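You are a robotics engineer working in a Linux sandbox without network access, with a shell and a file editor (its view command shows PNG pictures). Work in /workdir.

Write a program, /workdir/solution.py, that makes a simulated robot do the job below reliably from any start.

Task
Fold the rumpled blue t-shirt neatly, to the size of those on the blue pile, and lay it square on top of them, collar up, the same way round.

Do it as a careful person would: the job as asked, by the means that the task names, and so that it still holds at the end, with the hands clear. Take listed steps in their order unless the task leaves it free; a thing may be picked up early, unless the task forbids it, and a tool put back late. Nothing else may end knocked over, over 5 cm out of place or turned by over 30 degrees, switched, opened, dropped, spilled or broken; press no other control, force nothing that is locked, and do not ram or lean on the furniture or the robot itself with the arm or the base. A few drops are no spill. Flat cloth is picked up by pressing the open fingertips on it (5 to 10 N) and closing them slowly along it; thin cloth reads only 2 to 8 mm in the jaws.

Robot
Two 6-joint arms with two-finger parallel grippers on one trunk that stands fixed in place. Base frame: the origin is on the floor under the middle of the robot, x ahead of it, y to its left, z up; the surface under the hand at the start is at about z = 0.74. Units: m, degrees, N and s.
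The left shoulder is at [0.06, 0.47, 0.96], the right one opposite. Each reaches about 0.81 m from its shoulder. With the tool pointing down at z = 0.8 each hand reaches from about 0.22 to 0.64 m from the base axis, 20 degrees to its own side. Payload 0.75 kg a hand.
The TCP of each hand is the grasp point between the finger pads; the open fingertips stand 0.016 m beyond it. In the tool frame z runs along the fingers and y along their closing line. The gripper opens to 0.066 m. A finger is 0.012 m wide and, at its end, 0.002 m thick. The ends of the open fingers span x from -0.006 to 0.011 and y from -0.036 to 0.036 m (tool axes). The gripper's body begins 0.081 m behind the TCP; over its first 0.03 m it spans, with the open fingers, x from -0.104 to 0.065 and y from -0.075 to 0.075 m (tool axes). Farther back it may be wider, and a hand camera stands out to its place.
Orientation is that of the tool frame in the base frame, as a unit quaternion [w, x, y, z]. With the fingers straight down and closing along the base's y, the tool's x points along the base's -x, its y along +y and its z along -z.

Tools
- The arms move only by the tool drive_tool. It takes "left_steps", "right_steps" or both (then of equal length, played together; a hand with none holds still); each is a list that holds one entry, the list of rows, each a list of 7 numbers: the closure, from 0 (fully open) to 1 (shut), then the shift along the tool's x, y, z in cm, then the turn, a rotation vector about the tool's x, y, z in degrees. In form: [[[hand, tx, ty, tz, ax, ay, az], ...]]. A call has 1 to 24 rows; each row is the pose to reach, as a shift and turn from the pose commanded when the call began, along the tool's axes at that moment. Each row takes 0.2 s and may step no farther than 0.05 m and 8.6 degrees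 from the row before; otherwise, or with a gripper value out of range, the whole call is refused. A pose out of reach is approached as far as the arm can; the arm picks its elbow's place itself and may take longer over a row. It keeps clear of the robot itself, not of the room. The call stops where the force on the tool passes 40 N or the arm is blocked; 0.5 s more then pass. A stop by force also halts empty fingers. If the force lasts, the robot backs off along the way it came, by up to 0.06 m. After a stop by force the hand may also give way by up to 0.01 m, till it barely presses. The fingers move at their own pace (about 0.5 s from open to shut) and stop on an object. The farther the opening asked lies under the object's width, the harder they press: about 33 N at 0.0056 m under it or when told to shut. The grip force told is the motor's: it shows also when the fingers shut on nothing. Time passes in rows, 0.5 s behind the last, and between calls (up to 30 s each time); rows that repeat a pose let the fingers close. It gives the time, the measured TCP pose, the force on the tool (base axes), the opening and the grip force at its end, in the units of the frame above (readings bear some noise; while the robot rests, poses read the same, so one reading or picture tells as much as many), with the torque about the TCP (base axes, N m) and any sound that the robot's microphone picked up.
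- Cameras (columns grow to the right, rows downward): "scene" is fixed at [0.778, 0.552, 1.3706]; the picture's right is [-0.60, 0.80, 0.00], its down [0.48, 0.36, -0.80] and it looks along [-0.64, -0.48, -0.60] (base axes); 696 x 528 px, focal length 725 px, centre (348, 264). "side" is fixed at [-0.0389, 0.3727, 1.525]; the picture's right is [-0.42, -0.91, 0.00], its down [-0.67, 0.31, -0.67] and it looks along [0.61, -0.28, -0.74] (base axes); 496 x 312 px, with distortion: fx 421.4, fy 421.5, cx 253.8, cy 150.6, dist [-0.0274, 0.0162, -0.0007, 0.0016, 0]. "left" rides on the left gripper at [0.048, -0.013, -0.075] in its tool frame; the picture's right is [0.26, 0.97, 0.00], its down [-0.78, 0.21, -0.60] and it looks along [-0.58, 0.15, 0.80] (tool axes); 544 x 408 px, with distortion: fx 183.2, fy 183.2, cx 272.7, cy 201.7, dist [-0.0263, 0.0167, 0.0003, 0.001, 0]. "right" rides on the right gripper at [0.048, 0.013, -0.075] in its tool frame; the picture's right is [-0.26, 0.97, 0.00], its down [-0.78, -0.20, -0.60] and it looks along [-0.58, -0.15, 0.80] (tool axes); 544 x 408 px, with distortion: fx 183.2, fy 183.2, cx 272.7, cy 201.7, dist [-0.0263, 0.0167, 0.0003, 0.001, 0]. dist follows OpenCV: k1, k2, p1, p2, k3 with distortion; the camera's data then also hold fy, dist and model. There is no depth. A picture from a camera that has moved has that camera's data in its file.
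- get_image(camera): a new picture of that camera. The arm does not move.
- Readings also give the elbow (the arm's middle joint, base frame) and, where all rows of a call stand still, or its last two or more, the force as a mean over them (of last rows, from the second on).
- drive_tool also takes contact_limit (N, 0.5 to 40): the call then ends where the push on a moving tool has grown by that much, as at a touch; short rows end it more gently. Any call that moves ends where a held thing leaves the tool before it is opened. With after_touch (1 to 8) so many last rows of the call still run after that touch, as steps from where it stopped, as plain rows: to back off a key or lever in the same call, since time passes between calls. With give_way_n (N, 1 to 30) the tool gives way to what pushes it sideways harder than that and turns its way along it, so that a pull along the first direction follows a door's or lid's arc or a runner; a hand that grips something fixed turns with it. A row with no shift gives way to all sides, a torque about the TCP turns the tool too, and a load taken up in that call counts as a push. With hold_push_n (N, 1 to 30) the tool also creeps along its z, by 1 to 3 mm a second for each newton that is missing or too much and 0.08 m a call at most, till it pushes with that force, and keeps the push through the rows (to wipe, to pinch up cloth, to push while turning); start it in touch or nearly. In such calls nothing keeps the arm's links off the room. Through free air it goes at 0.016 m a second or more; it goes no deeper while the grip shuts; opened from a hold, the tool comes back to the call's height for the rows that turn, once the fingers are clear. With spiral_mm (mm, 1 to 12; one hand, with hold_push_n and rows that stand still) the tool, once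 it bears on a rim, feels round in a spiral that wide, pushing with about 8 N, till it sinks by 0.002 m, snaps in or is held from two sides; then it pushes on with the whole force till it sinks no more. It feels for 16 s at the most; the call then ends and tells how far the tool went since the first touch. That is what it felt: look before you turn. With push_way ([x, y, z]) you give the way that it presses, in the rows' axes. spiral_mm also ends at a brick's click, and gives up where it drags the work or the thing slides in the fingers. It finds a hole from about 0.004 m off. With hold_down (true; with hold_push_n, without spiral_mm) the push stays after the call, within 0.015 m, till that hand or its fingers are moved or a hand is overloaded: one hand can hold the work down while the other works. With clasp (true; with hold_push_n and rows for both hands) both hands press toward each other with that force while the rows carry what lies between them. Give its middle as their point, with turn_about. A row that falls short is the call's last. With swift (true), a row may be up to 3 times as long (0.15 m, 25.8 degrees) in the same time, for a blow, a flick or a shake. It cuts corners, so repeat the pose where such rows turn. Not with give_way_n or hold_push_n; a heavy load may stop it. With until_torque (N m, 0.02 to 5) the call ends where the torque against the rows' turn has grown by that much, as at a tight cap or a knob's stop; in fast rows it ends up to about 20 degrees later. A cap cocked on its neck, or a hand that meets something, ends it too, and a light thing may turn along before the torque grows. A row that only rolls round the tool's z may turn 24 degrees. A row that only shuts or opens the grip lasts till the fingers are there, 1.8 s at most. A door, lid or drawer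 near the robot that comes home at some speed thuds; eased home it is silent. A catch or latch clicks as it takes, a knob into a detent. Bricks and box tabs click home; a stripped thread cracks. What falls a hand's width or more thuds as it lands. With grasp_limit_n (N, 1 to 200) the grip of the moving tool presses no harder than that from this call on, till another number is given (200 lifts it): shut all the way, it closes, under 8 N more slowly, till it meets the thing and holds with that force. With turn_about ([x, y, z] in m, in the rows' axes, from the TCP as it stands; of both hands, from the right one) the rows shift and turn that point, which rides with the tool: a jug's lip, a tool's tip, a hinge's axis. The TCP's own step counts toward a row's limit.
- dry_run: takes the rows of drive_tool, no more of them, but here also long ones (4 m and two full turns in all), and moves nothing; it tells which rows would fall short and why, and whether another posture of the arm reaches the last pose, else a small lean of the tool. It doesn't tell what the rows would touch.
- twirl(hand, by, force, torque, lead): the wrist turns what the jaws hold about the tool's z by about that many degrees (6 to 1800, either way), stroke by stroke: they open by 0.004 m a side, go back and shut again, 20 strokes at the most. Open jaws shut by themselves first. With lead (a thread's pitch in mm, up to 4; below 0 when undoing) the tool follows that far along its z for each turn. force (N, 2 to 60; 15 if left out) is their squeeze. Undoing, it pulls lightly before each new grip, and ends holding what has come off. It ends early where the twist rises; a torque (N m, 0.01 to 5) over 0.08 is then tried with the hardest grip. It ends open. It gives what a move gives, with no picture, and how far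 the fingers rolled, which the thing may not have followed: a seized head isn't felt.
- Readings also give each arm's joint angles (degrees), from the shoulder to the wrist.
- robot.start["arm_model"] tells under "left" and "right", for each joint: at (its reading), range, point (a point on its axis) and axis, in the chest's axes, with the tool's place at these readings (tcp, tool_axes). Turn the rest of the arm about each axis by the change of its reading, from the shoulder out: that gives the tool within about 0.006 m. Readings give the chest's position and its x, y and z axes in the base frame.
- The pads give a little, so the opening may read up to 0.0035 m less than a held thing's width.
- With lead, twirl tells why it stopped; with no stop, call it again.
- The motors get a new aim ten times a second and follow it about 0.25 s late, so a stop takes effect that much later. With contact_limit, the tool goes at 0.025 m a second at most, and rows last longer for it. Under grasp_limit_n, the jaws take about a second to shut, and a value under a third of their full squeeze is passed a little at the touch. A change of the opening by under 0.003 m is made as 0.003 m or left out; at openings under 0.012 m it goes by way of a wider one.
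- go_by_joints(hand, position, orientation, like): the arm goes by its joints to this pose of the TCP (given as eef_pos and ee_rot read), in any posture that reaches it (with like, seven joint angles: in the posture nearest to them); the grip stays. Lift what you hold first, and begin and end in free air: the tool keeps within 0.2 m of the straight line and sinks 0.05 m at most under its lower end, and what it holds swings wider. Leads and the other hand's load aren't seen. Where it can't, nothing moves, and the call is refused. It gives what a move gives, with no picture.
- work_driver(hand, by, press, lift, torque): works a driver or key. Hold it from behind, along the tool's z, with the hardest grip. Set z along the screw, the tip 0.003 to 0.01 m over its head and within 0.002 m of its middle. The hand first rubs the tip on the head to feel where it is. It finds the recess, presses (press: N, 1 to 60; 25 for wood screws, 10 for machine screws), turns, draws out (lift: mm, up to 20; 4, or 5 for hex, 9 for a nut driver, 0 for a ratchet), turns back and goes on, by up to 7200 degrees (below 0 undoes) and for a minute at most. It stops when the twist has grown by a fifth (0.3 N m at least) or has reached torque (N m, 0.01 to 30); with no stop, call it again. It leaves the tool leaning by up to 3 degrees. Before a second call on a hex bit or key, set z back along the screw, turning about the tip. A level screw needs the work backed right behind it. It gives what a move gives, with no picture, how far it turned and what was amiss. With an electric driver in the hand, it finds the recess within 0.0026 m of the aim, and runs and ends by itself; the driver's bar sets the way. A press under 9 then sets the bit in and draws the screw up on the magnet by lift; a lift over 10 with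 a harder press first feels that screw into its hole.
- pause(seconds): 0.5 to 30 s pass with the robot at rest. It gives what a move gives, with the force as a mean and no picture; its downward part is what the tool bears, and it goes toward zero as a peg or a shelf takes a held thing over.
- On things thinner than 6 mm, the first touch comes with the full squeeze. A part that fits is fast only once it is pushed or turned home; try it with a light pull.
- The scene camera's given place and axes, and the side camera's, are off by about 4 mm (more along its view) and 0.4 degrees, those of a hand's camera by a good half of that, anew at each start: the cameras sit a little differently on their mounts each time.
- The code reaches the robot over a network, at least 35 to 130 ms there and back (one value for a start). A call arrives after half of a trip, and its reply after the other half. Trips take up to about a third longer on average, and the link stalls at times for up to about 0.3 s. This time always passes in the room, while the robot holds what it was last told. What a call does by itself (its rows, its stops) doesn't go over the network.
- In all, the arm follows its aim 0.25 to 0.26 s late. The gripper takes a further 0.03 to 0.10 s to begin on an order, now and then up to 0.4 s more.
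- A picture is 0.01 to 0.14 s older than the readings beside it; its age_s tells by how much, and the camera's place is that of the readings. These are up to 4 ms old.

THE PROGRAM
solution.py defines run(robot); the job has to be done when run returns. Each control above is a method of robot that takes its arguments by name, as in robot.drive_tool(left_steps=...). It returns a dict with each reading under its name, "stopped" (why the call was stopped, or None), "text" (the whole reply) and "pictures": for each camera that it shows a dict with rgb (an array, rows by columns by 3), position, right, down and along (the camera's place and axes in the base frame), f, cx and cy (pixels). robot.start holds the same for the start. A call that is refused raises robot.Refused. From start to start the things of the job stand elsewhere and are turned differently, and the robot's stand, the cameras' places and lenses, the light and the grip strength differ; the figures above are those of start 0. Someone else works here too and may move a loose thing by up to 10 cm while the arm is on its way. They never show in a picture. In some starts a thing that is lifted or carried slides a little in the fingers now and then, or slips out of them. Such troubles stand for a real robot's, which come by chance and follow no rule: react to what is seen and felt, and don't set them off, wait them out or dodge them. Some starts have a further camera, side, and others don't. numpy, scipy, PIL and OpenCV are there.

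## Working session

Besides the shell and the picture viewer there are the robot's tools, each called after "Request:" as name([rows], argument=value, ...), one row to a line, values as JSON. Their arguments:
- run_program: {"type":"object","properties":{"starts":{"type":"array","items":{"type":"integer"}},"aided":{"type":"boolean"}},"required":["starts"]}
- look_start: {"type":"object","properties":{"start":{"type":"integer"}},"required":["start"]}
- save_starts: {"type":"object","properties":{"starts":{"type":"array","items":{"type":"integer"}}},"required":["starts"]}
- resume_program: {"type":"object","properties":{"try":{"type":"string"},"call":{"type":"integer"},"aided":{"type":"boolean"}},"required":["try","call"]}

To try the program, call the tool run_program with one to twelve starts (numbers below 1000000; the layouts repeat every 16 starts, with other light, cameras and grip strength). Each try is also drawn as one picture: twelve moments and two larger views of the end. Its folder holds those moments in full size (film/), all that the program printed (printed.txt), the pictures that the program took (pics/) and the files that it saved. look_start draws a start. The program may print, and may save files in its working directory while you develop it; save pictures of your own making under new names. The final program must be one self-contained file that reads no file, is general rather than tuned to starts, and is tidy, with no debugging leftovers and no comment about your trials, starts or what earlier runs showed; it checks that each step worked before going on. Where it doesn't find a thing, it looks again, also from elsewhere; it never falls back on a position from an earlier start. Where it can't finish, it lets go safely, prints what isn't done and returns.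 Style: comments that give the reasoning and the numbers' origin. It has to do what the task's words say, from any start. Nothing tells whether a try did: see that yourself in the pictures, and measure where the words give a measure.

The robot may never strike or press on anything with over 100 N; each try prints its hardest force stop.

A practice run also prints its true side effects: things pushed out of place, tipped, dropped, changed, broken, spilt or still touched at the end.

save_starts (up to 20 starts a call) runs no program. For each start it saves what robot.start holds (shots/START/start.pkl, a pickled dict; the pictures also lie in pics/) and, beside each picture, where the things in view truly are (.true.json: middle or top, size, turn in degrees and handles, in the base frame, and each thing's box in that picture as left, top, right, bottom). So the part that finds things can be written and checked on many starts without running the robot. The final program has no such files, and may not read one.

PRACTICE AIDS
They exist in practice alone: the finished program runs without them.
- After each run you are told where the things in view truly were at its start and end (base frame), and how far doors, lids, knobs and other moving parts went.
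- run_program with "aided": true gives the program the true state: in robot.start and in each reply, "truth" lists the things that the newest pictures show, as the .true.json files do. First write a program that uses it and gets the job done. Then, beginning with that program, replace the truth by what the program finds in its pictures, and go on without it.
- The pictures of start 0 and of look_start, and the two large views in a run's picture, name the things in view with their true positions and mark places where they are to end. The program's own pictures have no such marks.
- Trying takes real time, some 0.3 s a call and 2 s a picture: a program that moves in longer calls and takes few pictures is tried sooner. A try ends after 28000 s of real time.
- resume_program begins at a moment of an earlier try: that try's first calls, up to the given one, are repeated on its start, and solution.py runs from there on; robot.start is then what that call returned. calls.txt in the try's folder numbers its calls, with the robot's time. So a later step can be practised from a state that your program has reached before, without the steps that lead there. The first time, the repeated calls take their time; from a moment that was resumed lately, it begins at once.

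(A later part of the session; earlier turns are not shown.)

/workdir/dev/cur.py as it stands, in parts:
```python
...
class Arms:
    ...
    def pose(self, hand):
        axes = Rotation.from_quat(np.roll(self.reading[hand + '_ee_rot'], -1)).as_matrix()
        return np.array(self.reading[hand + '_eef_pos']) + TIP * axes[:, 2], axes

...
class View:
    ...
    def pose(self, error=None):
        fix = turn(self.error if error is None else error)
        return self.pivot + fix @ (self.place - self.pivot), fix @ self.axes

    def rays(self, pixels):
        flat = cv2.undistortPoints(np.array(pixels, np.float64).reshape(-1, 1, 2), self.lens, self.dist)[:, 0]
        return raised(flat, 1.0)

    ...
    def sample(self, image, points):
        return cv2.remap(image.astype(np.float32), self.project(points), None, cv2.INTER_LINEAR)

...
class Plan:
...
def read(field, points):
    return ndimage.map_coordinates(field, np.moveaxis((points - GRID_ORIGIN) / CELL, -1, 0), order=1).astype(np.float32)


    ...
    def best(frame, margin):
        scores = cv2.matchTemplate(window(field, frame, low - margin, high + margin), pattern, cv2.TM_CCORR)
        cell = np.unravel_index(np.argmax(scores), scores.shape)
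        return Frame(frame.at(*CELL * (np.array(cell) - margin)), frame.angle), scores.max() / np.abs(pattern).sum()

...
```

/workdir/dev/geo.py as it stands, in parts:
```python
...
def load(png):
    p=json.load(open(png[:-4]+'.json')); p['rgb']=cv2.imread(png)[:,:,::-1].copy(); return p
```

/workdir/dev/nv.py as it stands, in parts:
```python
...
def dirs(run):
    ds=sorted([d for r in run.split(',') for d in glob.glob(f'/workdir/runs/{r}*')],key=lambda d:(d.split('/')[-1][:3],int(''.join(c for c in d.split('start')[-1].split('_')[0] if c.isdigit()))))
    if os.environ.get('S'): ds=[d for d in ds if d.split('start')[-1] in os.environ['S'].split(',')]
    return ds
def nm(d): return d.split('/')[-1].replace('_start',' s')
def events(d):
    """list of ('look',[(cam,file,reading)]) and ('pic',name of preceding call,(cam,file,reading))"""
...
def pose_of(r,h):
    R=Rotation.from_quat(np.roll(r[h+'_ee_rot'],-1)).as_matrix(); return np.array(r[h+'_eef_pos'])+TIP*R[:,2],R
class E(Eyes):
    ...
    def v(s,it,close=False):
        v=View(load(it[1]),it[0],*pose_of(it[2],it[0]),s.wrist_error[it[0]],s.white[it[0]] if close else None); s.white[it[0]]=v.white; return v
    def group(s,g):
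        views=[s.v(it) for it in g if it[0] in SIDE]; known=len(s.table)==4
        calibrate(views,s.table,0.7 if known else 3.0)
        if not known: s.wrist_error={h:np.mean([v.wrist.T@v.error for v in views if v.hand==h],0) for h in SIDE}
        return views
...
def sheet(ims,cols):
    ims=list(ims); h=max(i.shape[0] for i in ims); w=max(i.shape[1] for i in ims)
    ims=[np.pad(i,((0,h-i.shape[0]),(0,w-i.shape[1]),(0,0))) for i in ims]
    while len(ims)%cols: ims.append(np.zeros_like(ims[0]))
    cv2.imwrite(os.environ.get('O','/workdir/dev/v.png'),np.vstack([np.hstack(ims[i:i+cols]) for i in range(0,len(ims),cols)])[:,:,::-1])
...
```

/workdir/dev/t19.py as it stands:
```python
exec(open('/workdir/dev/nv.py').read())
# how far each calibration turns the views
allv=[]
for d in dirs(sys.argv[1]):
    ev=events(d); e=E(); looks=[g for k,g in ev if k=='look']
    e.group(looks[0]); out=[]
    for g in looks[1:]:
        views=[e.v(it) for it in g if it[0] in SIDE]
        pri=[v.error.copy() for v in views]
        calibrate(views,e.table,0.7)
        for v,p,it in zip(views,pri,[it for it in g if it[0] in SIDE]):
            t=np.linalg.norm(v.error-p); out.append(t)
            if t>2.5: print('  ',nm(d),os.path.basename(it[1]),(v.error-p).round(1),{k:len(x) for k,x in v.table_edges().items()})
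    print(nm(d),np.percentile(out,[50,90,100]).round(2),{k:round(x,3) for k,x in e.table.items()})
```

View /workdir/runs/022_start705/film.png

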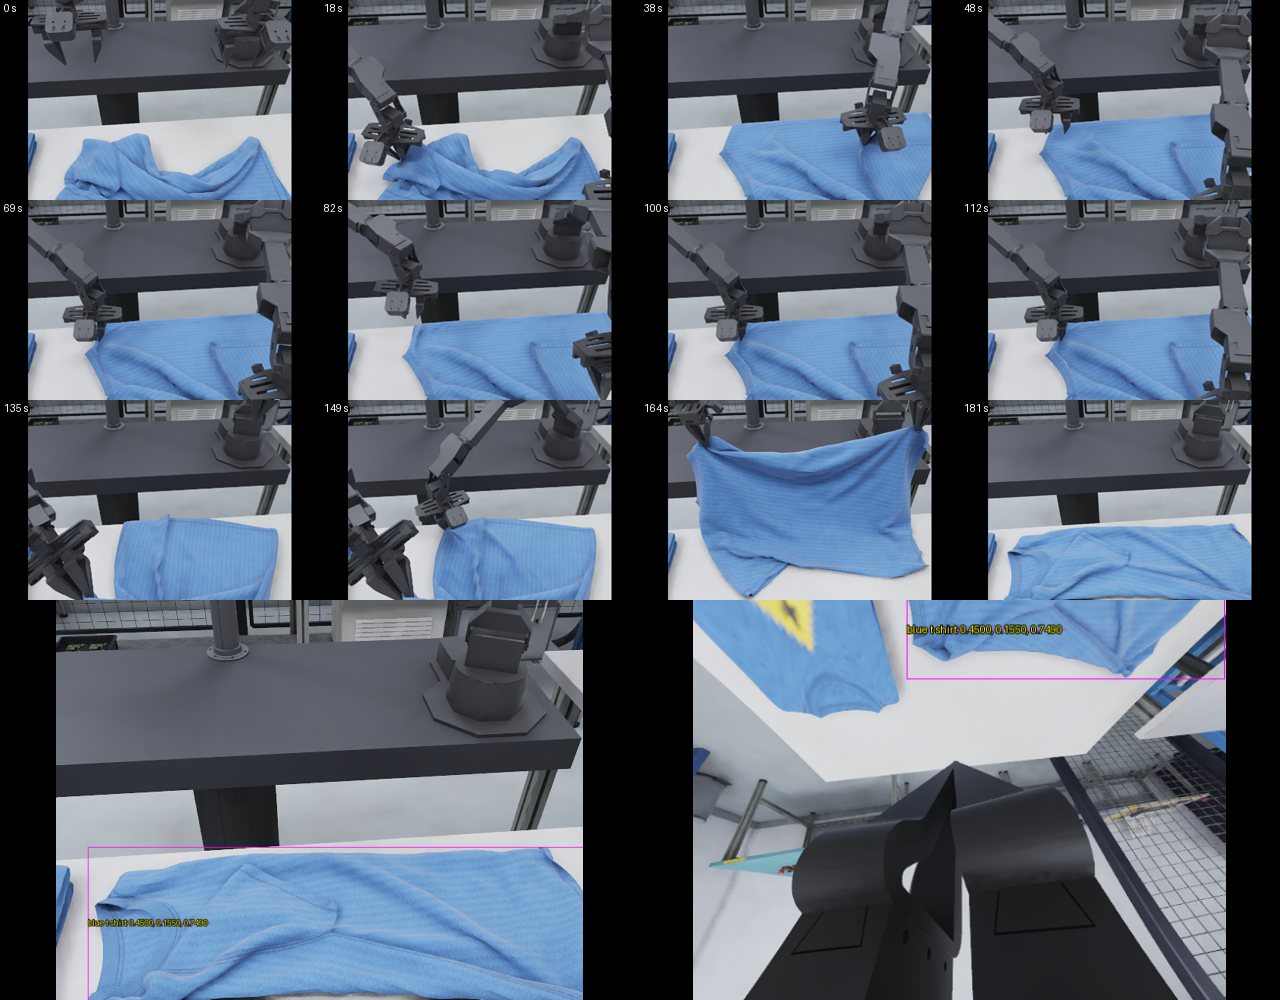

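```bash
cd /workdir && cat > dev/t28.py <<'E'
exec(open('/workdir/dev/nv.py').read())
np.set_printoptions(precision=3,suppress=True,linewidth=250,legacy='1.25')
for d in dirs(sys.argv[1]):
    lg=pickle.load(open(d+'/log.pkl','rb')); i=next((i for i,x in enumerate(lg) if x[1]=='release'),None)
    for x in lg[i-1:i+(3 if os.environ.get('S') else 1)]:
        r=x[2]; p,R=pose_of(r,'left'); print(nm(d),x[0],x[1][:7],p,'off',(1000*(p-x[3]['left'][0])).round(0),'lean %.0f'%np.degrees(np.arccos(-R[2,2])),'aim %.0f'%np.degrees(np.arccos(-x[3]['left'][1][2,2])),r['left_joint angles'],r['left_contact_force'],r['left_torque'])
        if os.environ.get('S'): print(r['text'][:600])
E
S=715 python dev/t28.py 022; python dev/t28.py 021,022
```

```text
022 s715 21 spread_ [0.77  0.548 0.763] off [ -5.  -7. -12.] lean 38 aim 40 [-6.3, 65.3, 0.0, 43.9, 0.0, 32.4, -6.7] [-21.3, -4.2, 5.0] [-0.1, 0.18, -0.03]
t: 31.5
left_eef_pos: [0.7603, 0.5468, 0.7759]
left_ee_rot: [0.327, 0.004, 0.944, 0.037]
left_contact_force: [-21.3, -4.2, 5.0]
left_torque: [-0.1, 0.18, -0.03]
left_gripper_width: 0.0026
left_grasp_force: 32.5
left_joint angles: [-6.3, 65.3, 0.0, 43.9, 0.0, 32.4, -6.7]
left_elbow: [0.3561, 0.5019, 1.031]
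right_eef_pos: [0.6577, -0.0038, 0.9415]
right_ee_rot: [0.404, -0.004, 0.86, 0.312]
right_contact_force: [-14.0, -7.3, -1.4]
right_torque: [0.04, -0.12, 0.03]
right_gripper_width: 0.003
right_grasp_force: 32.7
right_joint angles: [37.9, 57.3, 0.0, 39.4, 0.3, 21.8, 37.1]
right_elbow: [0.2851, 
022 s715 22 release [0.747 0.569 0.789] off [ -18.   -6. -101.] lean 32 aim 40 [-8.5, 60.8, 0.0, 45.0, 1.6, 42.2, -9.6] [23.7, 3.3, -18.2] [0.12, -0.63, -0.01]
t: 33.3
left_eef_pos: [0.7383, 0.5679, 0.803]
left_ee_rot: [0.274, 0.001, 0.961, 0.031]
left_contact_force: [23.7, 3.3, -18.2]
left_torque: [0.12, -0.63, -0.01]
left_gripper_width: 0.0297
left_grasp_force: 0.0
left_joint angles: [-8.5, 60.8, 0.0, 45.0, 1.6, 42.2, -9.6]
left_elbow: [0.3479, 0.513, 1.0541]
right_eef_pos: [0.6601, -0.0071, 0.9416]
right_ee_rot: [0.405, -0.002, 0.859, 0.312]
right_contact_force: [-10.0, -6.9, 0.2]
right_torque: [-0.04, -0.05, 0.02]
right_gripper_width: 0.003
right_grasp_force: 32.7
right_joint angles: [37.6, 57.3, 0.0, 39.4, 0.4, 21.8, 37.1]
right_elbow: [0.2861, 
022 s715 23 look [0.746 0.569 0.79 ] off [ 346.  239. -340.] lean 32 aim 0 [-8.6, 60.9, 0.0, 44.7, 1.5, 42.7, -9.6] [8.4, 2.3, -0.6] [-0.06, 0.28, -0.03]
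t: 34.0
left_eef_pos: [0.7381, 0.5684, 0.8038]
left_ee_rot: [0.272, 0.001, 0.962, 0.031]
left_contact_force: [8.4, 2.3, -0.6]
left_torque: [-0.06, 0.28, -0.03]
left_gripper_width: 0.0297
left_grasp_force: 0.1
left_joint angles: [-8.6, 60.9, 0.0, 44.7, 1.5, 42.7, -9.6]
left_elbow: [0.3479, 0.513, 1.0541]
right_eef_pos: [0.6603, -0.0074, 0.9415]
right_ee_rot: [0.405, -0.002, 0.859, 0.312]
right_contact_force: [7.4, 6.3, 1.2]
right_torque: [-0.31, 0.26, 0.02]
right_gripper_width: 0.003
right_grasp_force: 32.8
right_joint angles: [37.6, 57.3, 0.0, 39.4, 0.4, 21.8, 37.1]
right_elbow: [0.2861, -0.29
022 s715 24 let_go [0.745 0.569 0.785] off [-2. -1. -5.] lean 31 aim 32 [-8.6, 61.2, 0.0, 44.8, 1.6, 42.8, -9.5] [-1.1, -0.5, 3.2] [-0.02, -0.08, -0.01]
t: 34.8
left_eef_pos: [0.7364, 0.5678, 0.7987]
left_ee_rot: [0.267, 0.0, 0.963, 0.03]
left_contact_force: [-1.1, -0.5, 3.2]
left_torque: [-0.02, -0.08, -0.01]
left_gripper_width: 0.0297
left_grasp_force: 0.1
left_joint angles: [-8.6, 61.2, 0.0, 44.8, 1.6, 42.8, -9.5]
left_elbow: [0.3481, 0.5131, 1.0521]
right_eef_pos: [0.6603, -0.0074, 0.9414]
right_ee_rot: [0.405, -0.002, 0.859, 0.312]
right_contact_force: [7.4, 5.5, 1.5]
right_torque: [-0.27, 0.24, 0.03]
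right_gripper_width: 0.003
right_grasp_force: 33.2
right_joint angles: [37.6, 57.3, 0.0, 39.4, 0.4, 21.8, 37.1]
right_elbow: [0.2861, -0.29
021 s608 21 spread_ [0.769 0.548 0.763] off [ -6.  -7. -12.] lean 38 aim 40 [-6.3, 65.0, 0.0, 44.5, 0.3, 32.4, -7.3] [-18.8, -4.2, 4.9] [-0.05, 0.27, -0.08]
021 s608 22 release [0.757 0.571 0.844] off [ -8.  -4. -46.] lean 36 aim 40 [-8.6, 56.2, 0.0, 45.2, 1.8, 42.4, -9.7] [1.2, -0.2, -5.9] [-0.02, -0.19, -0.04]
021 s609 21 spread_ [0.768 0.548 0.762] off [ -7.  -7. -13.] lean 38 aim 40 [-6.4, 64.9, 0.0, 44.9, 0.6, 32.3, -7.1] [-21.6, -5.9, 5.6] [-0.05, 0.25, -0.09]
021 s609 22 release [0.757 0.572 0.843] off [ -8.  -3. -47.] lean 36 aim 40 [-8.7, 56.6, 0.0, 44.5, 1.7, 42.9, -9.7] [-2.8, -0.7, -6.3] [-0.03, -0.14, -0.02]
021 s610 21 spread_ [0.769 0.548 0.762] off [ -6.  -7. -13.] lean 38 aim 40 [-6.3, 65.2, 0.0, 44.1, -0.3, 32.7, -6.3] [-18.5, -4.5, 3.9] [-0.07, 0.3, -0.03]
021 s610 22 release [0.758 0.571 0.846] off [ -7.  -4. -44.] lean 36 aim 40 [-8.6, 56.6, 0.0, 44.1, 1.7, 43.1, -9.7] [-1.5, -0.1, -4.0] [-0.02, -0.21, 0.01]
021 s611 21 spread_ [0.769 0.549 0.762] off [ -6.  -6. -13.] lean 38 aim 40 [-6.5, 65.2, 0.0, 44.2, 0.4, 32.5, -6.8] [-18.2, -3.0, 4.8] [-0.14, 0.24, 0.04]
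021 s611 22 release [0.757 0.572 0.848] off [ -8.  -3. -42.] lean 37 aim 40 [-8.7, 55.9, 0.0, 45.1, 2.1, 42.5, -10.3] [-0.5, -0.1, -4.2] [-0.03, -0.1, 0.0]
021 s612 22 spread_ [0.768 0.547 0.765] off [ -7.  -8. -10.] lean 38 aim 40 [-6.3, 64.4, 0.0, 45.5, 0.5, 31.8, -6.7] [-15.3, -3.1, 4.5] [-0.1, 0.21, -0.01]
021 s612 23 release [0.758 0.572 0.845] off [ -7.  -3. -45.] lean 36 aim 40 [-8.6, 56.6, 0.0, 44.2, 1.6, 43.2, -9.6] [-2.3, 0.3, -5.8] [-0.02, -0.15, 0.01]
021 s613 21 spread_ [0.768 0.549 0.764] off [ -7.  -6. -11.] lean 38 aim 40 [-6.4, 64.8, 0.0, 44.6, 0.4, 32.5, -6.9] [-17.3, -3.9, 4.4] [-0.15, 0.16, 0.0]
021 s613 22 release [0.76  0.573 0.844] off [ -5.  -2. -46.] lean 36 aim 40 [-8.8, 57.3, 0.0, 43.1, 2.0, 43.4, -9.8] [1.8, 0.8, -5.1] [-0.06, -0.11, 0.02]
021 s614 21 spread_ [0.769 0.546 0.762] off [ -6.  -9. -13.] lean 38 aim 40 [-6.1, 65.1, 0.0, 44.4, -0.2, 32.5, -6.3] [-18.1, -4.2, 4.3] [-0.12, 0.25, -0.03]
021 s614 22 release [0.756 0.571 0.848] off [ -9.  -4. -42.] lean 37 aim 40 [-8.7, 55.6, 0.0, 45.8, 2.2, 42.2, -10.1] [-1.2, 0.8, -3.6] [-0.03, -0.15, -0.02]
021 s615 21 spread_ [0.768 0.549 0.761] off [ -7.  -6. -14.] lean 38 aim 40 [-6.4, 65.0, 0.0, 44.7, 0.3, 32.4, -6.9] [-22.2, -4.1, 4.9] [-0.12, 0.23, -0.02]
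021 s615 22 release [0.76  0.572 0.845] off [ -5.  -3. -45.] lean 36 aim 40 [-8.8, 57.3, 0.0, 43.0, 2.3, 43.7, -10.1] [-3.6, -0.3, -4.2] [0.02, -0.14, 0.01]
021 s617 21 spread_ [0.77  0.549 0.765] off [ -5.  -6. -10.] lean 39 aim 40 [-6.4, 65.0, 0.0, 44.2, 0.4, 32.2, -7.1] [-10.6, -3.0, 4.2] [0.0, 0.29, -0.06]
021 s617 22 release [0.76  0.572 0.846] off [ -5.  -3. -44.] lean 36 aim 40 [-8.8, 57.3, 0.0, 42.7, 2.0, 44.1, -10.0] [-4.2, -0.8, -5.4] [-0.01, -0.13, 0.03]
021 s618 21 spread_ [0.769 0.551 0.764] off [ -6.  -4. -11.] lean 38 aim 40 [-6.6, 64.9, 0.0, 44.6, 0.2, 32.2, -6.9] [-15.4, -3.6, 4.4] [-0.14, 0.25, 0.0]
021 s618 22 release [0.759 0.572 0.844] off [ -6.  -3. -46.] lean 36 aim 40 [-8.8, 56.7, 0.0, 44.1, 2.3, 42.9, -10.2] [-1.3, 0.2, -5.4] [-0.02, -0.2, -0.03]
021 s621 21 spread_ [0.772 0.547 0.767] off [-3. -8. -8.] lean 39 aim 40 [-6.2, 64.7, 0.0, 44.6, 0.1, 31.6, -6.4] [-4.1, -3.2, 4.3] [-0.17, 0.27, 0.02]
021 s621 22 release [0.757 0.571 0.844] off [ -8.  -4. -46.] lean 36 aim 40 [-8.6, 56.3, 0.0, 45.1, 1.6, 42.3, -9.5] [-3.0, -0.4, -5.0] [-0.05, -0.16, 0.01]
021 s622 21 spread_ [0.768 0.55  0.763] off [ -7.  -5. -12.] lean 38 aim 40 [-6.5, 64.7, 0.0, 45.1, 0.1, 31.8, -6.7] [-11.7, -2.7, 4.0] [-0.15, 0.31, -0.03]
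021 s622 22 release [0.76  0.573 0.846] off [ -5.  -2. -44.] lean 36 aim 40 [-8.9, 57.2, 0.0, 42.9, 2.3, 43.7, -10.4] [-2.8, 0.2, -5.1] [-0.01, -0.21, 0.0]
022 s704 21 spread_ [0.767 0.548 0.763] off [ -8.  -7. -12.] lean 38 aim 40 [-6.3, 64.5, 0.0, 45.4, 0.1, 32.1, -6.9] [-18.4, -3.5, 4.4] [-0.11, 0.25, -0.02]
022 s704 22 release [0.758 0.571 0.847] off [ -7.  -4. -43.] lean 36 aim 40 [-8.6, 56.5, 0.0, 43.8, 2.0, 43.6, -9.9] [1.3, 0.2, -4.9] [0.0, -0.21, 0.03]
022 s705 24 let_go [0.45  0.301 0.79 ] off [ 1.  1. -0.] lean 0 aim 0 [23.5, 28.2, 0.0, 101.3, -0.1, 50.8, 23.5] [2.9, -0.7, 3.7] [0.13, 0.18, -0.03]
022 s705 25 release [0.443 0.303 0.883] off [ -6.   3. -22.] lean 3 aim 0 [23.6, 19.5, 0.0, 95.1, 0.0, 68.4, 23.5] [-0.5, 0.6, -6.1] [-0.06, -0.12, 0.02]
022 s706 21 spread_ [0.772 0.548 0.765] off [ -3.  -7. -10.] lean 38 aim 40 [-6.3, 65.8, 0.0, 42.5, 0.1, 33.7, -6.5] [-12.0, -3.3, 4.3] [-0.13, 0.3, 0.0]
022 s706 22 release [0.757 0.571 0.845] off [ -8.  -4. -45.] lean 36 aim 40 [-8.7, 56.4, 0.0, 44.8, 2.3, 42.7, -10.2] [-1.0, 0.3, -4.4] [-0.03, -0.25, 0.01]
022 s707 21 spread_ [0.77  0.547 0.763] off [ -5.  -8. -12.] lean 39 aim 40 [-6.3, 65.0, 0.0, 44.5, 0.2, 32.1, -6.7] [-15.8, -3.9, 5.1] [-0.09, 0.2, -0.05]
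022 s707 22 release [0.757 0.573 0.848] off [ -8.  -2. -42.] lean 36 aim 40 [-8.9, 56.0, 0.0, 44.9, 2.3, 42.7, -10.1] [0.6, 0.5, -3.8] [-0.03, -0.1, 0.0]
022 s708 21 spread_ [0.771 0.548 0.764] off [ -4.  -7. -11.] lean 39 aim 40 [-6.2, 65.4, 0.0, 43.7, 0.0, 32.4, -6.5] [-10.3, -3.4, 4.6] [-0.14, 0.26, 0.01]
022 s708 22 release [0.757 0.572 0.847] off [ -8.  -3. -43.] lean 36 aim 40 [-8.7, 56.4, 0.0, 44.2, 1.8, 43.3, -9.9] [-2.8, -0.7, -5.7] [-0.02, -0.09, 0.02]
022 s710 21 spread_ [0.769 0.547 0.763] off [ -6.  -8. -12.] lean 38 aim 40 [-6.4, 64.9, 0.0, 44.7, 0.8, 32.1, -7.5] [-14.3, -4.3, 4.8] [-0.03, 0.31, -0.08]
022 s710 22 release [0.757 0.571 0.846] off [ -8.  -4. -44.] lean 36 aim 40 [-8.8, 56.2, 0.0, 44.8, 2.4, 42.7, -10.3] [-2.5, -0.6, -4.7] [0.02, -0.22, 0.02]
022 s712 21 spread_ [0.765 0.552 0.761] off [-10.  -3. -14.] lean 38 aim 40 [-6.7, 64.5, 0.0, 46.0, 0.2, 31.7, -6.7] [-18.2, -3.1, 3.8] [-0.11, 0.24, 0.0]
022 s712 22 release [0.758 0.571 0.849] off [ -7.  -4. -41.] lean 36 aim 40 [-8.6, 56.2, 0.0, 44.3, 1.6, 43.2, -9.6] [-3.2, -0.2, -5.4] [0.02, -0.28, -0.02]
022 s714 21 spread_ [0.771 0.55  0.768] off [-4. -5. -7.] lean 39 aim 40 [-6.5, 64.8, 0.0, 44.2, 0.4, 32.2, -7.2] [-5.5, -0.5, 4.2] [-0.08, 0.31, -0.05]
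022 s714 22 release [0.759 0.572 0.843] off [ -6.  -3. -47.] lean 36 aim 40 [-8.8, 57.1, 0.0, 43.8, 2.0, 43.0, -9.8] [-1.6, -0.3, -5.5] [0.0, -0.18, 0.0]
022 s715 21 spread_ [0.77  0.548 0.763] off [ -5.  -7. -12.] lean 38 aim 40 [-6.3, 65.3, 0.0, 43.9, 0.0, 32.4, -6.7] [-21.3, -4.2, 5.0] [-0.1, 0.18, -0.03]
022 s715 22 release [0.747 0.569 0.789] off [ -18.   -6. -101.] lean 32 aim 40 [-8.5, 60.8, 0.0, 45.0, 1.6, 42.2, -9.6] [23.7, 3.3, -18.2] [0.12, -0.63, -0.01]
022 s717 21 spread_ [0.768 0.549 0.763] off [ -7.  -6. -12.] lean 38 aim 40 [-6.5, 64.9, 0.0, 44.8, 0.6, 32.3, -7.2] [-21.1, -4.6, 4.7] [-0.18, 0.27, -0.01]
022 s717 22 release [0.757 0.572 0.842] off [ -8.  -3. -48.] lean 36 aim 40 [-8.9, 56.6, 0.0, 44.8, 2.6, 42.5, -10.6] [-2.7, -1.5, -5.9] [-0.03, -0.15, -0.01]
022 s718 21 spread_ [0.767 0.55  0.761] off [ -8.  -5. -14.] lean 38 aim 40 [-6.5, 64.8, 0.0, 45.4, 0.1, 31.8, -7.0] [-15.5, -3.4, 4.8] [-0.14, 0.31, -0.07]
022 s718 22 release [0.76  0.572 0.849] off [ -5.  -3. -41.] lean 36 aim 40 [-8.7, 56.8, 0.0, 43.4, 2.0, 43.4, -10.2] [-2.2, -0.6, -4.6] [0.0, -0.2, 0.01]
022 s719 21 spread_ [0.769 0.547 0.763] off [ -6.  -8. -12.] lean 38 aim 40 [-6.3, 65.1, 0.0, 44.2, 0.5, 32.8, -7.1] [-19.3, -4.5, 5.4] [-0.02, 0.29, -0.06]
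022 s719 22 release [0.759 0.572 0.845] off [ -6.  -3. -45.] lean 36 aim 40 [-8.7, 56.6, 0.0, 44.3, 2.1, 42.7, -10.1] [0.1, -0.1, -5.1] [-0.01, -0.19, 0.03]
```

View /workdir/runs/022_start715/film.png

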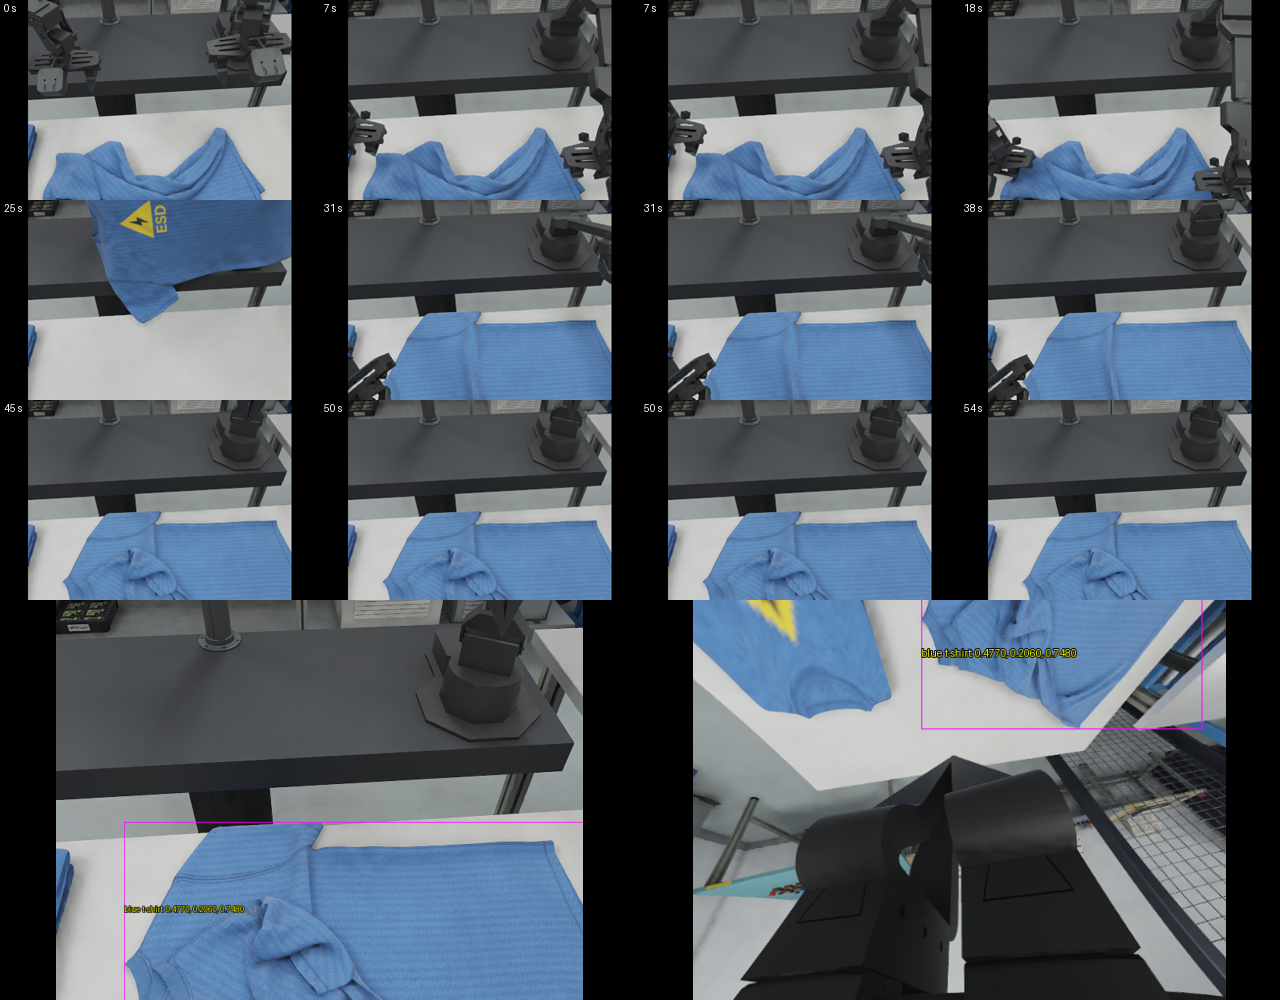

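```bash
cd /workdir && ls runs/022_start715/pics | head -30 | tr '\n' ' '; python - <<'E'
import cv2,glob,numpy as np
fs=sorted(glob.glob('runs/022_start715/pics/*_left.png'))
ims=[cv2.imread(f) for f in fs[:6]]
ims=[cv2.resize(i,None,fx=1.3,fy=1.3) for i in ims]
cv2.imwrite('dev/v.png',np.vstack([np.hstack(ims[i:i+2]) for i in (0,2,4)]))
E
S=715 python dev/t19.py 022 | cut -c1-200
```

```text
000_left.json 000_left.png 000_right.json 000_right.png 000_scene.json 000_scene.png 000_side.json 000_side.png 002_left.json 002_left.png 003_right.json 003_right.png 005_left.json 005_left.png 006_right.json 006_right.png 010_left.json 010_left.png 011_right.json 011_right.png 014_left.json 014_left.png 015_right.json 015_right.png 035_left.json 035_left.png 036_right.json 036_right.png 038_left.json 038_left.png Traceback (most recent call last):
  File "/workdir/dev/t19.py", line 10, in <module>
    calibrate(views,e.table,0.7)
    ~~~~~~~~~^^^^^^^^^^^^^^^^^^^
  File "<string>", line 434, in calibrate
ValueError: need at least one array to concatenate
```

View /workdir/dev/v.png

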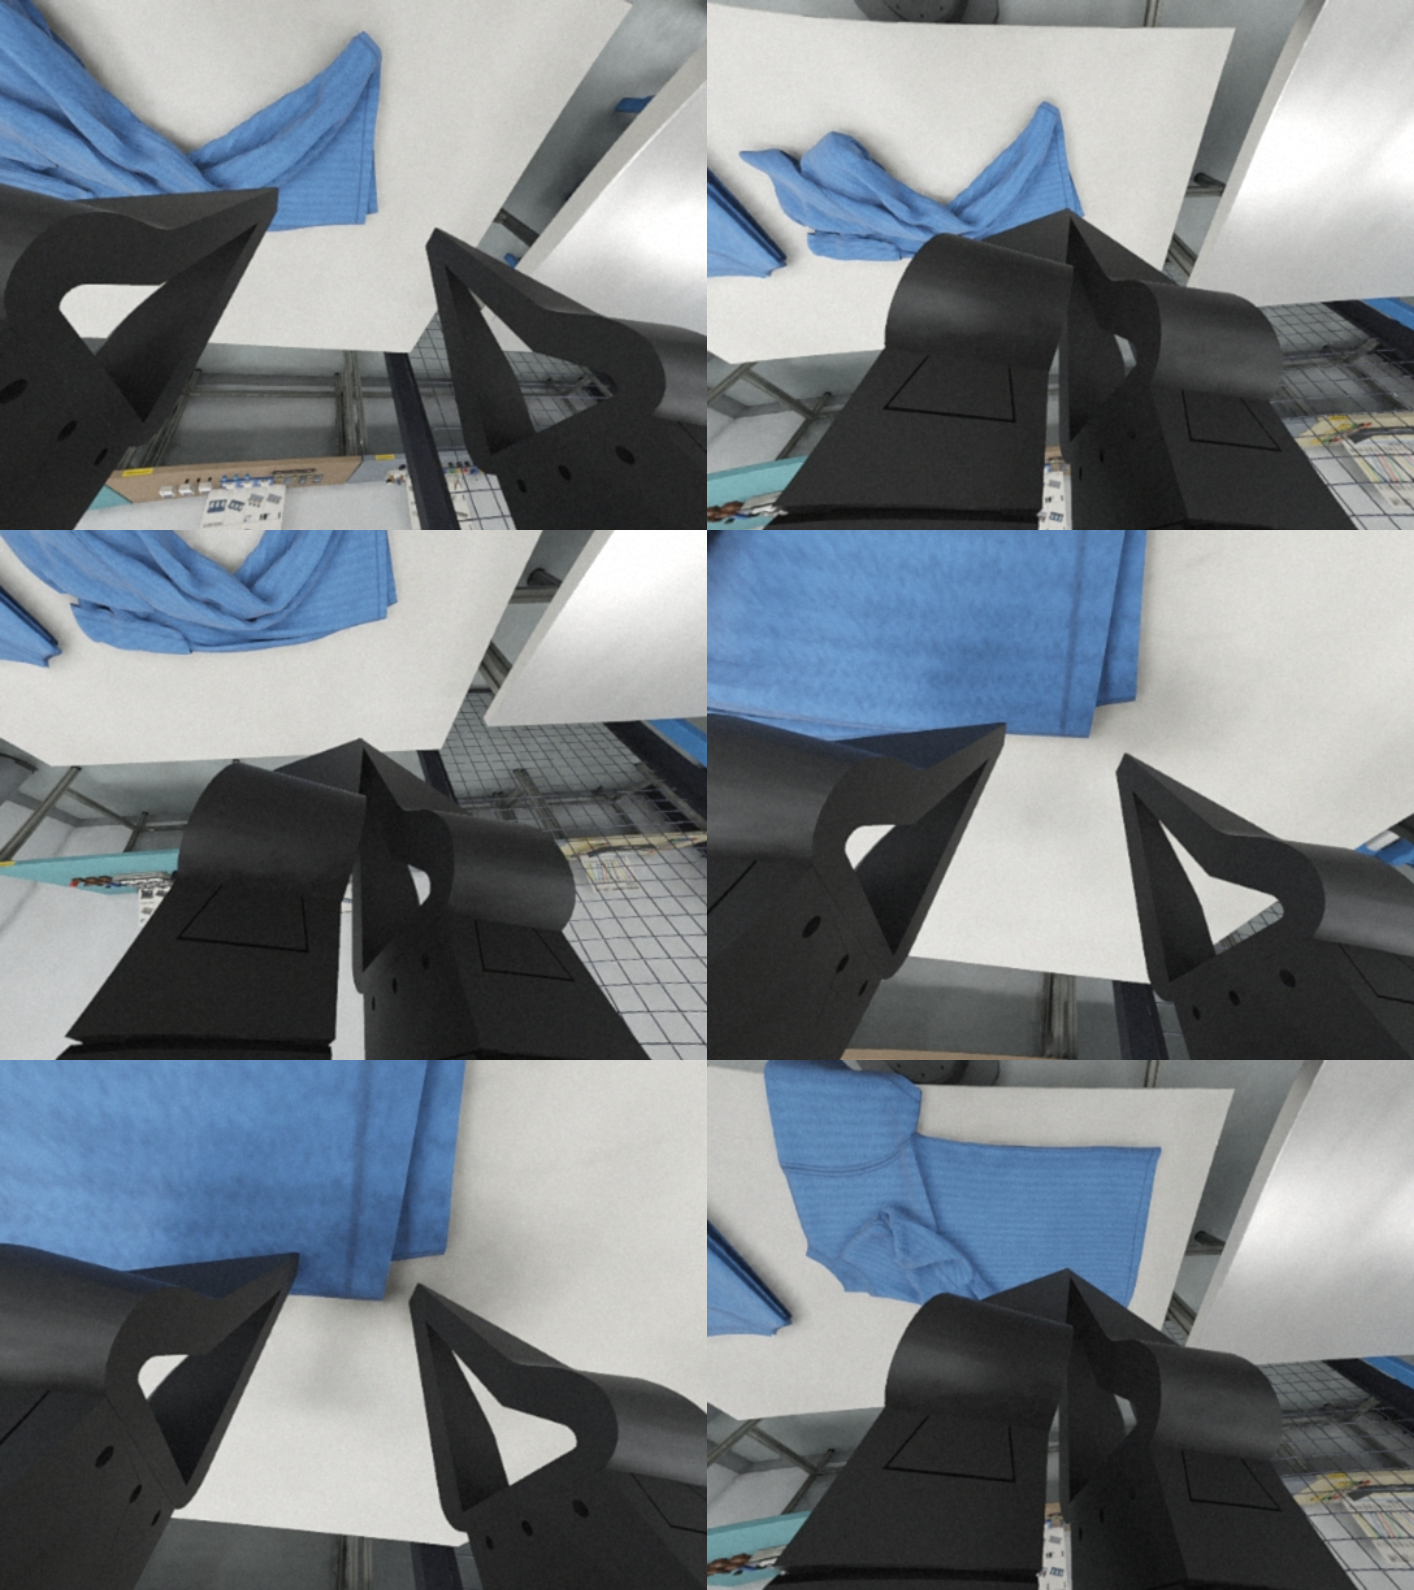

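```bash
cd /workdir && cat > dev/t29.py <<'E'
exec(open('/workdir/dev/nv.py').read())
np.set_printoptions(precision=3,suppress=True,linewidth=250,legacy='1.25')
d=dirs('022_start715')[0]; e=E(); g=[x for k,x in events(d) if k=='look'][0]; V=[v for v in e.group(g) if v.hand=='left']; print(e.table)
def tri(px):
    A=0;b=0
    for v,p in zip(V,px):
        o,R=v.pose(); r=R@v.rays([p])[0]; r/=np.linalg.norm(r); M=np.eye(3)-np.outer(r,r); A=A+M; b=b+M@o
    return np.linalg.solve(A,b)
print(tri([((1188-707)/1.3,318/1.3),(487/1.3,(725-530)/1.3)]))
for z in (0.8,0.85,0.9,0.95):
    o,R=V[0].pose(); 
    print(z,[ (lambda r:o+r*(z-o[2])/r[2])(R@V[0].rays([p])[0]) for p in [((1190-707)/1.3,317/1.3),((1250-707)/1.3,170/1.3),((1322-707)/1.3,2/1.3)]])
ims=[]
for d in dirs('021,022'):
    f=sorted(glob.glob(d+'/pics/*_left.png'))[1]; im=cv2.imread(f)[:300,300:,::-1].copy(); cv2.putText(im,nm(d),(3,290),0,0.5,(255,0,0),1); ims.append(im)
sheet(ims,6)
E
python dev/t29.py
```

```text
{(0, -1): 0.24240850149856918, (0, 1): 0.9374482390571895, (1, -1): -0.5523948324376149, (1, 1): 0.6433918027886191}
[0.657 0.581 0.948]
0.8 [array([0.85 , 0.739, 0.8  ]), array([0.439, 0.719, 0.8  ]), array([0.234, 0.705, 0.8  ])]
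0.85 [array([0.785, 0.688, 0.85 ]), array([0.423, 0.671, 0.85 ]), array([0.244, 0.659, 0.85 ])]
0.9 [array([0.72 , 0.638, 0.9  ]), array([0.408, 0.623, 0.9  ]), array([0.253, 0.612, 0.9  ])]
0.95 [array([0.654, 0.587, 0.95 ]), array([0.393, 0.575, 0.95 ]), array([0.263, 0.566, 0.95 ])]
```

View /workdir/dev/v.png

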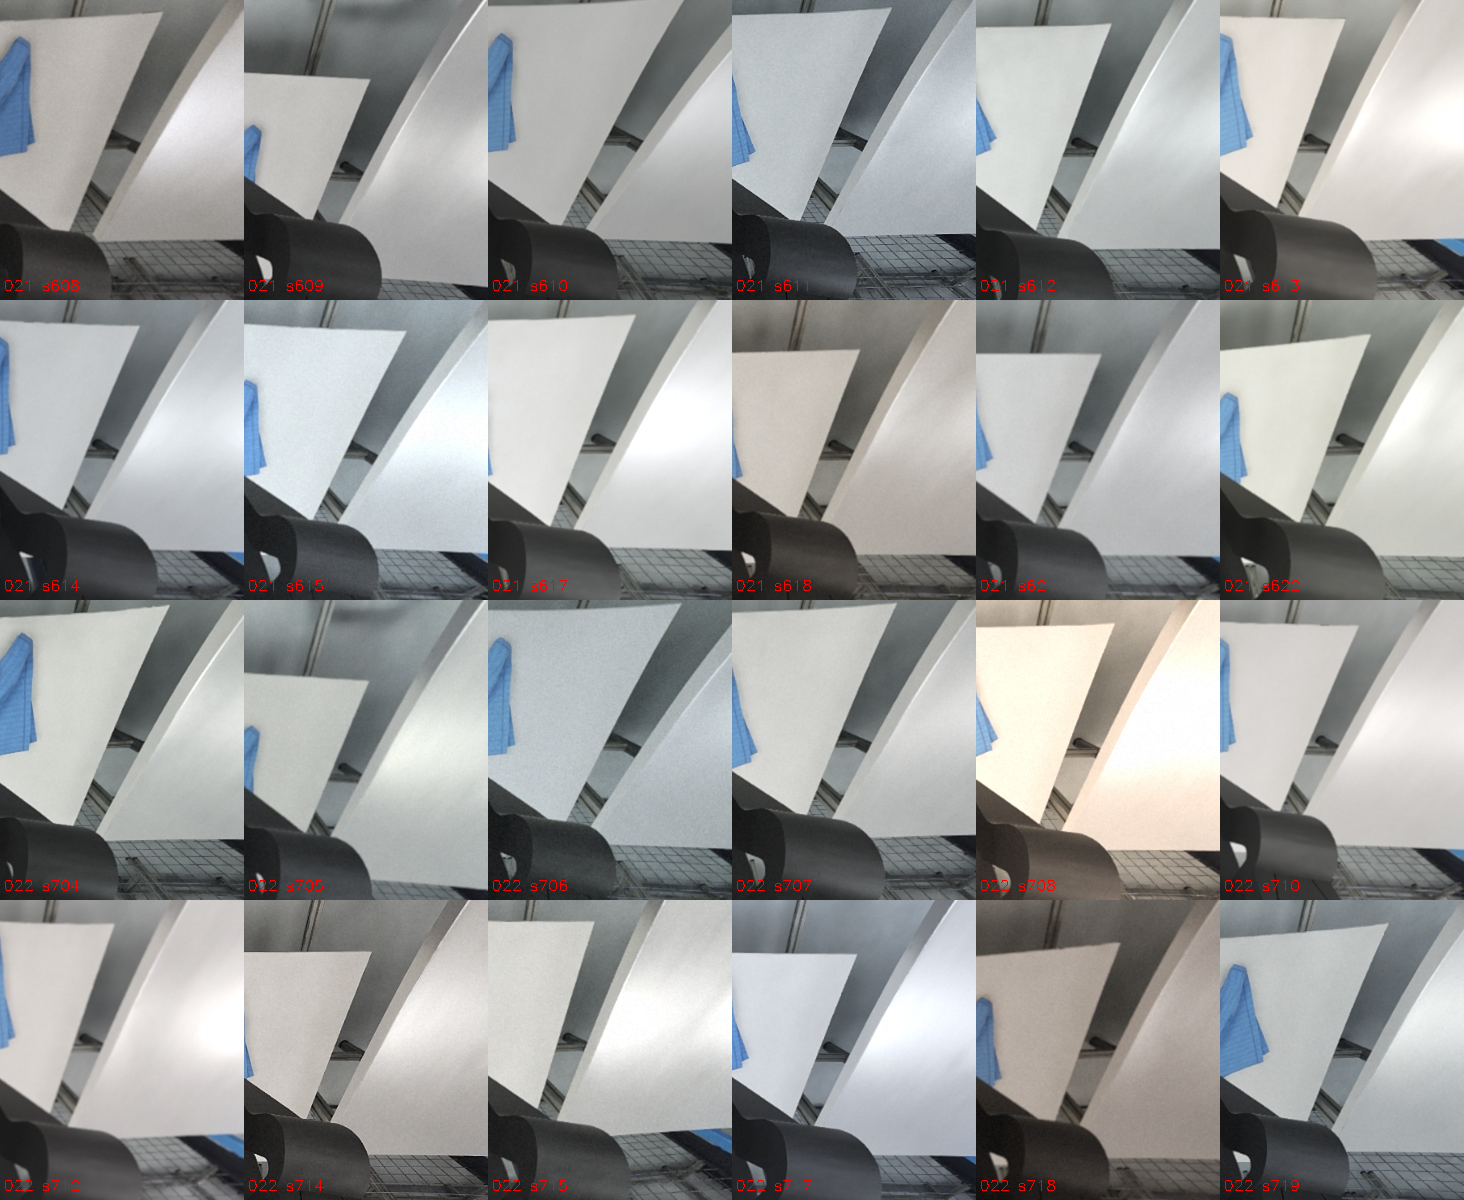

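```bash
cd /workdir && cat > dev/t30.py <<'E'
exec(open('/workdir/dev/nv.py').read())
np.set_printoptions(precision=3,suppress=True,linewidth=250,legacy='1.25')
def say(*a): pass
for d in dirs(sys.argv[1]):
    e=E(); G=[x for k,x in events(d) if k=='look' and x]; V=[v for g in G[:2] for v in e.group(g) if v.hand=='left']
    if len(V)<4: continue
    X,Y=np.meshgrid(np.arange(0.3,0.85,0.003),np.arange(0.52,0.80,0.002),indexing='ij'); best=[]
    for z in np.arange(0.82,1.0,0.005):
        pts=np.dstack([X,Y,0*X+z]); S=[];M=[]
        for v in V:
            s=v.sample(np.log(v.light),pts); m=ndimage.binary_erosion(v.sample(~v.hidden,pts)>0.99,iterations=3); S.append(np.clip(ndimage.gaussian_filter(s,1.0,order=(0,1)),0,1)*m); M.append(m)
        prof=[ (s[20:100].sum(0)/(m[20:100].sum(0)+5)) for s,m in zip(S,M)]
        p=np.prod([q+1e-4 for q in prof if q.max()>0.01],0); j=p.argmax(); best.append((p.max(),z,Y[0,j]))
    b=max(best); print(nm(d),int(d.split('start')[-1])%16,'z %.3f y %.3f'%b[1:],'table',np.array([e.table[0,-1],e.table[1,1]]))
E
python dev/t30.py 021,022
```

```text
021 s608 0 z 0.900 y 0.634 table [0.242 0.691]
021 s609 1 z 0.835 y 0.644 table [0.289 0.637]
021 s610 2 z 0.845 y 0.688 table [0.243 0.693]
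021 s611 3 z 0.905 y 0.628 table [0.241 0.688]
021 s612 4 z 0.925 y 0.576 table [0.243 0.645]
021 s613 5 z 0.820 y 0.668 table [0.24 0.65]
021 s614 6 z 0.925 y 0.576 table [0.24  0.647]
021 s615 7 z 0.950 y 0.582 table [0.241 0.688]
021 s617 9 z 0.900 y 0.596 table [0.239 0.642]
021 s618 10 z 1.000 y 0.532 table [0.286 0.637]
021 s621 13 z 0.820 y 0.664 table [0.294 0.645]
021 s622 14 z 0.845 y 0.640 table [0.287 0.641]
022 s704 0 z 0.890 y 0.644 table [0.243 0.692]
022 s705 1 z 0.825 y 0.656 table [0.293 0.641]
022 s706 2 z 0.855 y 0.674 table [0.241 0.688]
022 s707 3 z 0.900 y 0.638 table [0.237 0.696]
022 s708 4 z 0.925 y 0.578 table [0.244 0.647]
022 s710 6 z 0.910 y 0.576 table [0.239 0.631]
022 s712 8 z 0.925 y 0.572 table [0.238 0.643]
022 s714 10 z 0.915 y 0.574 table [0.285 0.632]
022 s715 11 z 0.875 y 0.616 table [0.242 0.643]
022 s717 13 z 0.840 y 0.652 table [0.291 0.649]
022 s718 14 z 0.840 y 0.640 table [0.289 0.638]
022 s719 15 z 0.885 y 0.644 table [0.243 0.686]
```

```bash
cd /workdir && cat dev/t23.py; cat dev/t22.py; python dev/t22.py 022
```

```text
exec(open('/workdir/dev/nv.py').read())
# t23 RUN step cam:i,cam:i cols
ims=[]
for d in dirs(sys.argv[1]):
    for c in sys.argv[3].split(','):
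        cam,i=c.split(':'); i=int(i)
        its=[it for k,g in events(d) if k==sys.argv[2] for it in g if it[0]==cam]
        if len(its)>i:
            im=load(its[i][1])['rgb'].copy(); f=int(os.environ.get('W',400))/im.shape[1]; im=cv2.resize(im,None,fx=f,fy=f,interpolation=cv2.INTER_AREA); cv2.putText(im,nm(d)+' '+c,(3,14),0,0.5,(255,0,0),1); ims.append(im)
        else: ims.append(np.zeros((10,10,3),np.uint8))
sheet(ims,int(sys.argv[4]))
exec(open('/workdir/dev/nv.py').read())
# oblique views of the stack right after the lay (left camera not used): right camera, raw crops
ims=[]
for d in dirs(sys.argv[1]):
    t=open(d+'/dbg.txt').read()
    if 'laid on' not in t: continue
    fs=sorted(glob.glob(d+'/pics/*_side.png'))
    if len(fs)<2: continue
    im=load(fs[-1])['rgb']; h,w=im.shape[:2]; im=im.copy()
    b=(im[...,2].astype(int)-im[...,0]>40); lab,n=ndimage.label(b); k=np.argmax(np.bincount(lab.ravel())[1:])+1; v,u=np.nonzero(lab==k)
    c=im[max(v.min()-10,0):v.max()+10,max(u.min()-10,0):u.max()+10]; f=min(480/c.shape[1],400/c.shape[0]); c=cv2.resize(c,None,fx=f,fy=f,interpolation=cv2.INTER_CUBIC); cv2.putText(c,nm(d),(3,14),0,0.5,(255,0,0),1); ims.append(c)
sheet(ims,3)
```

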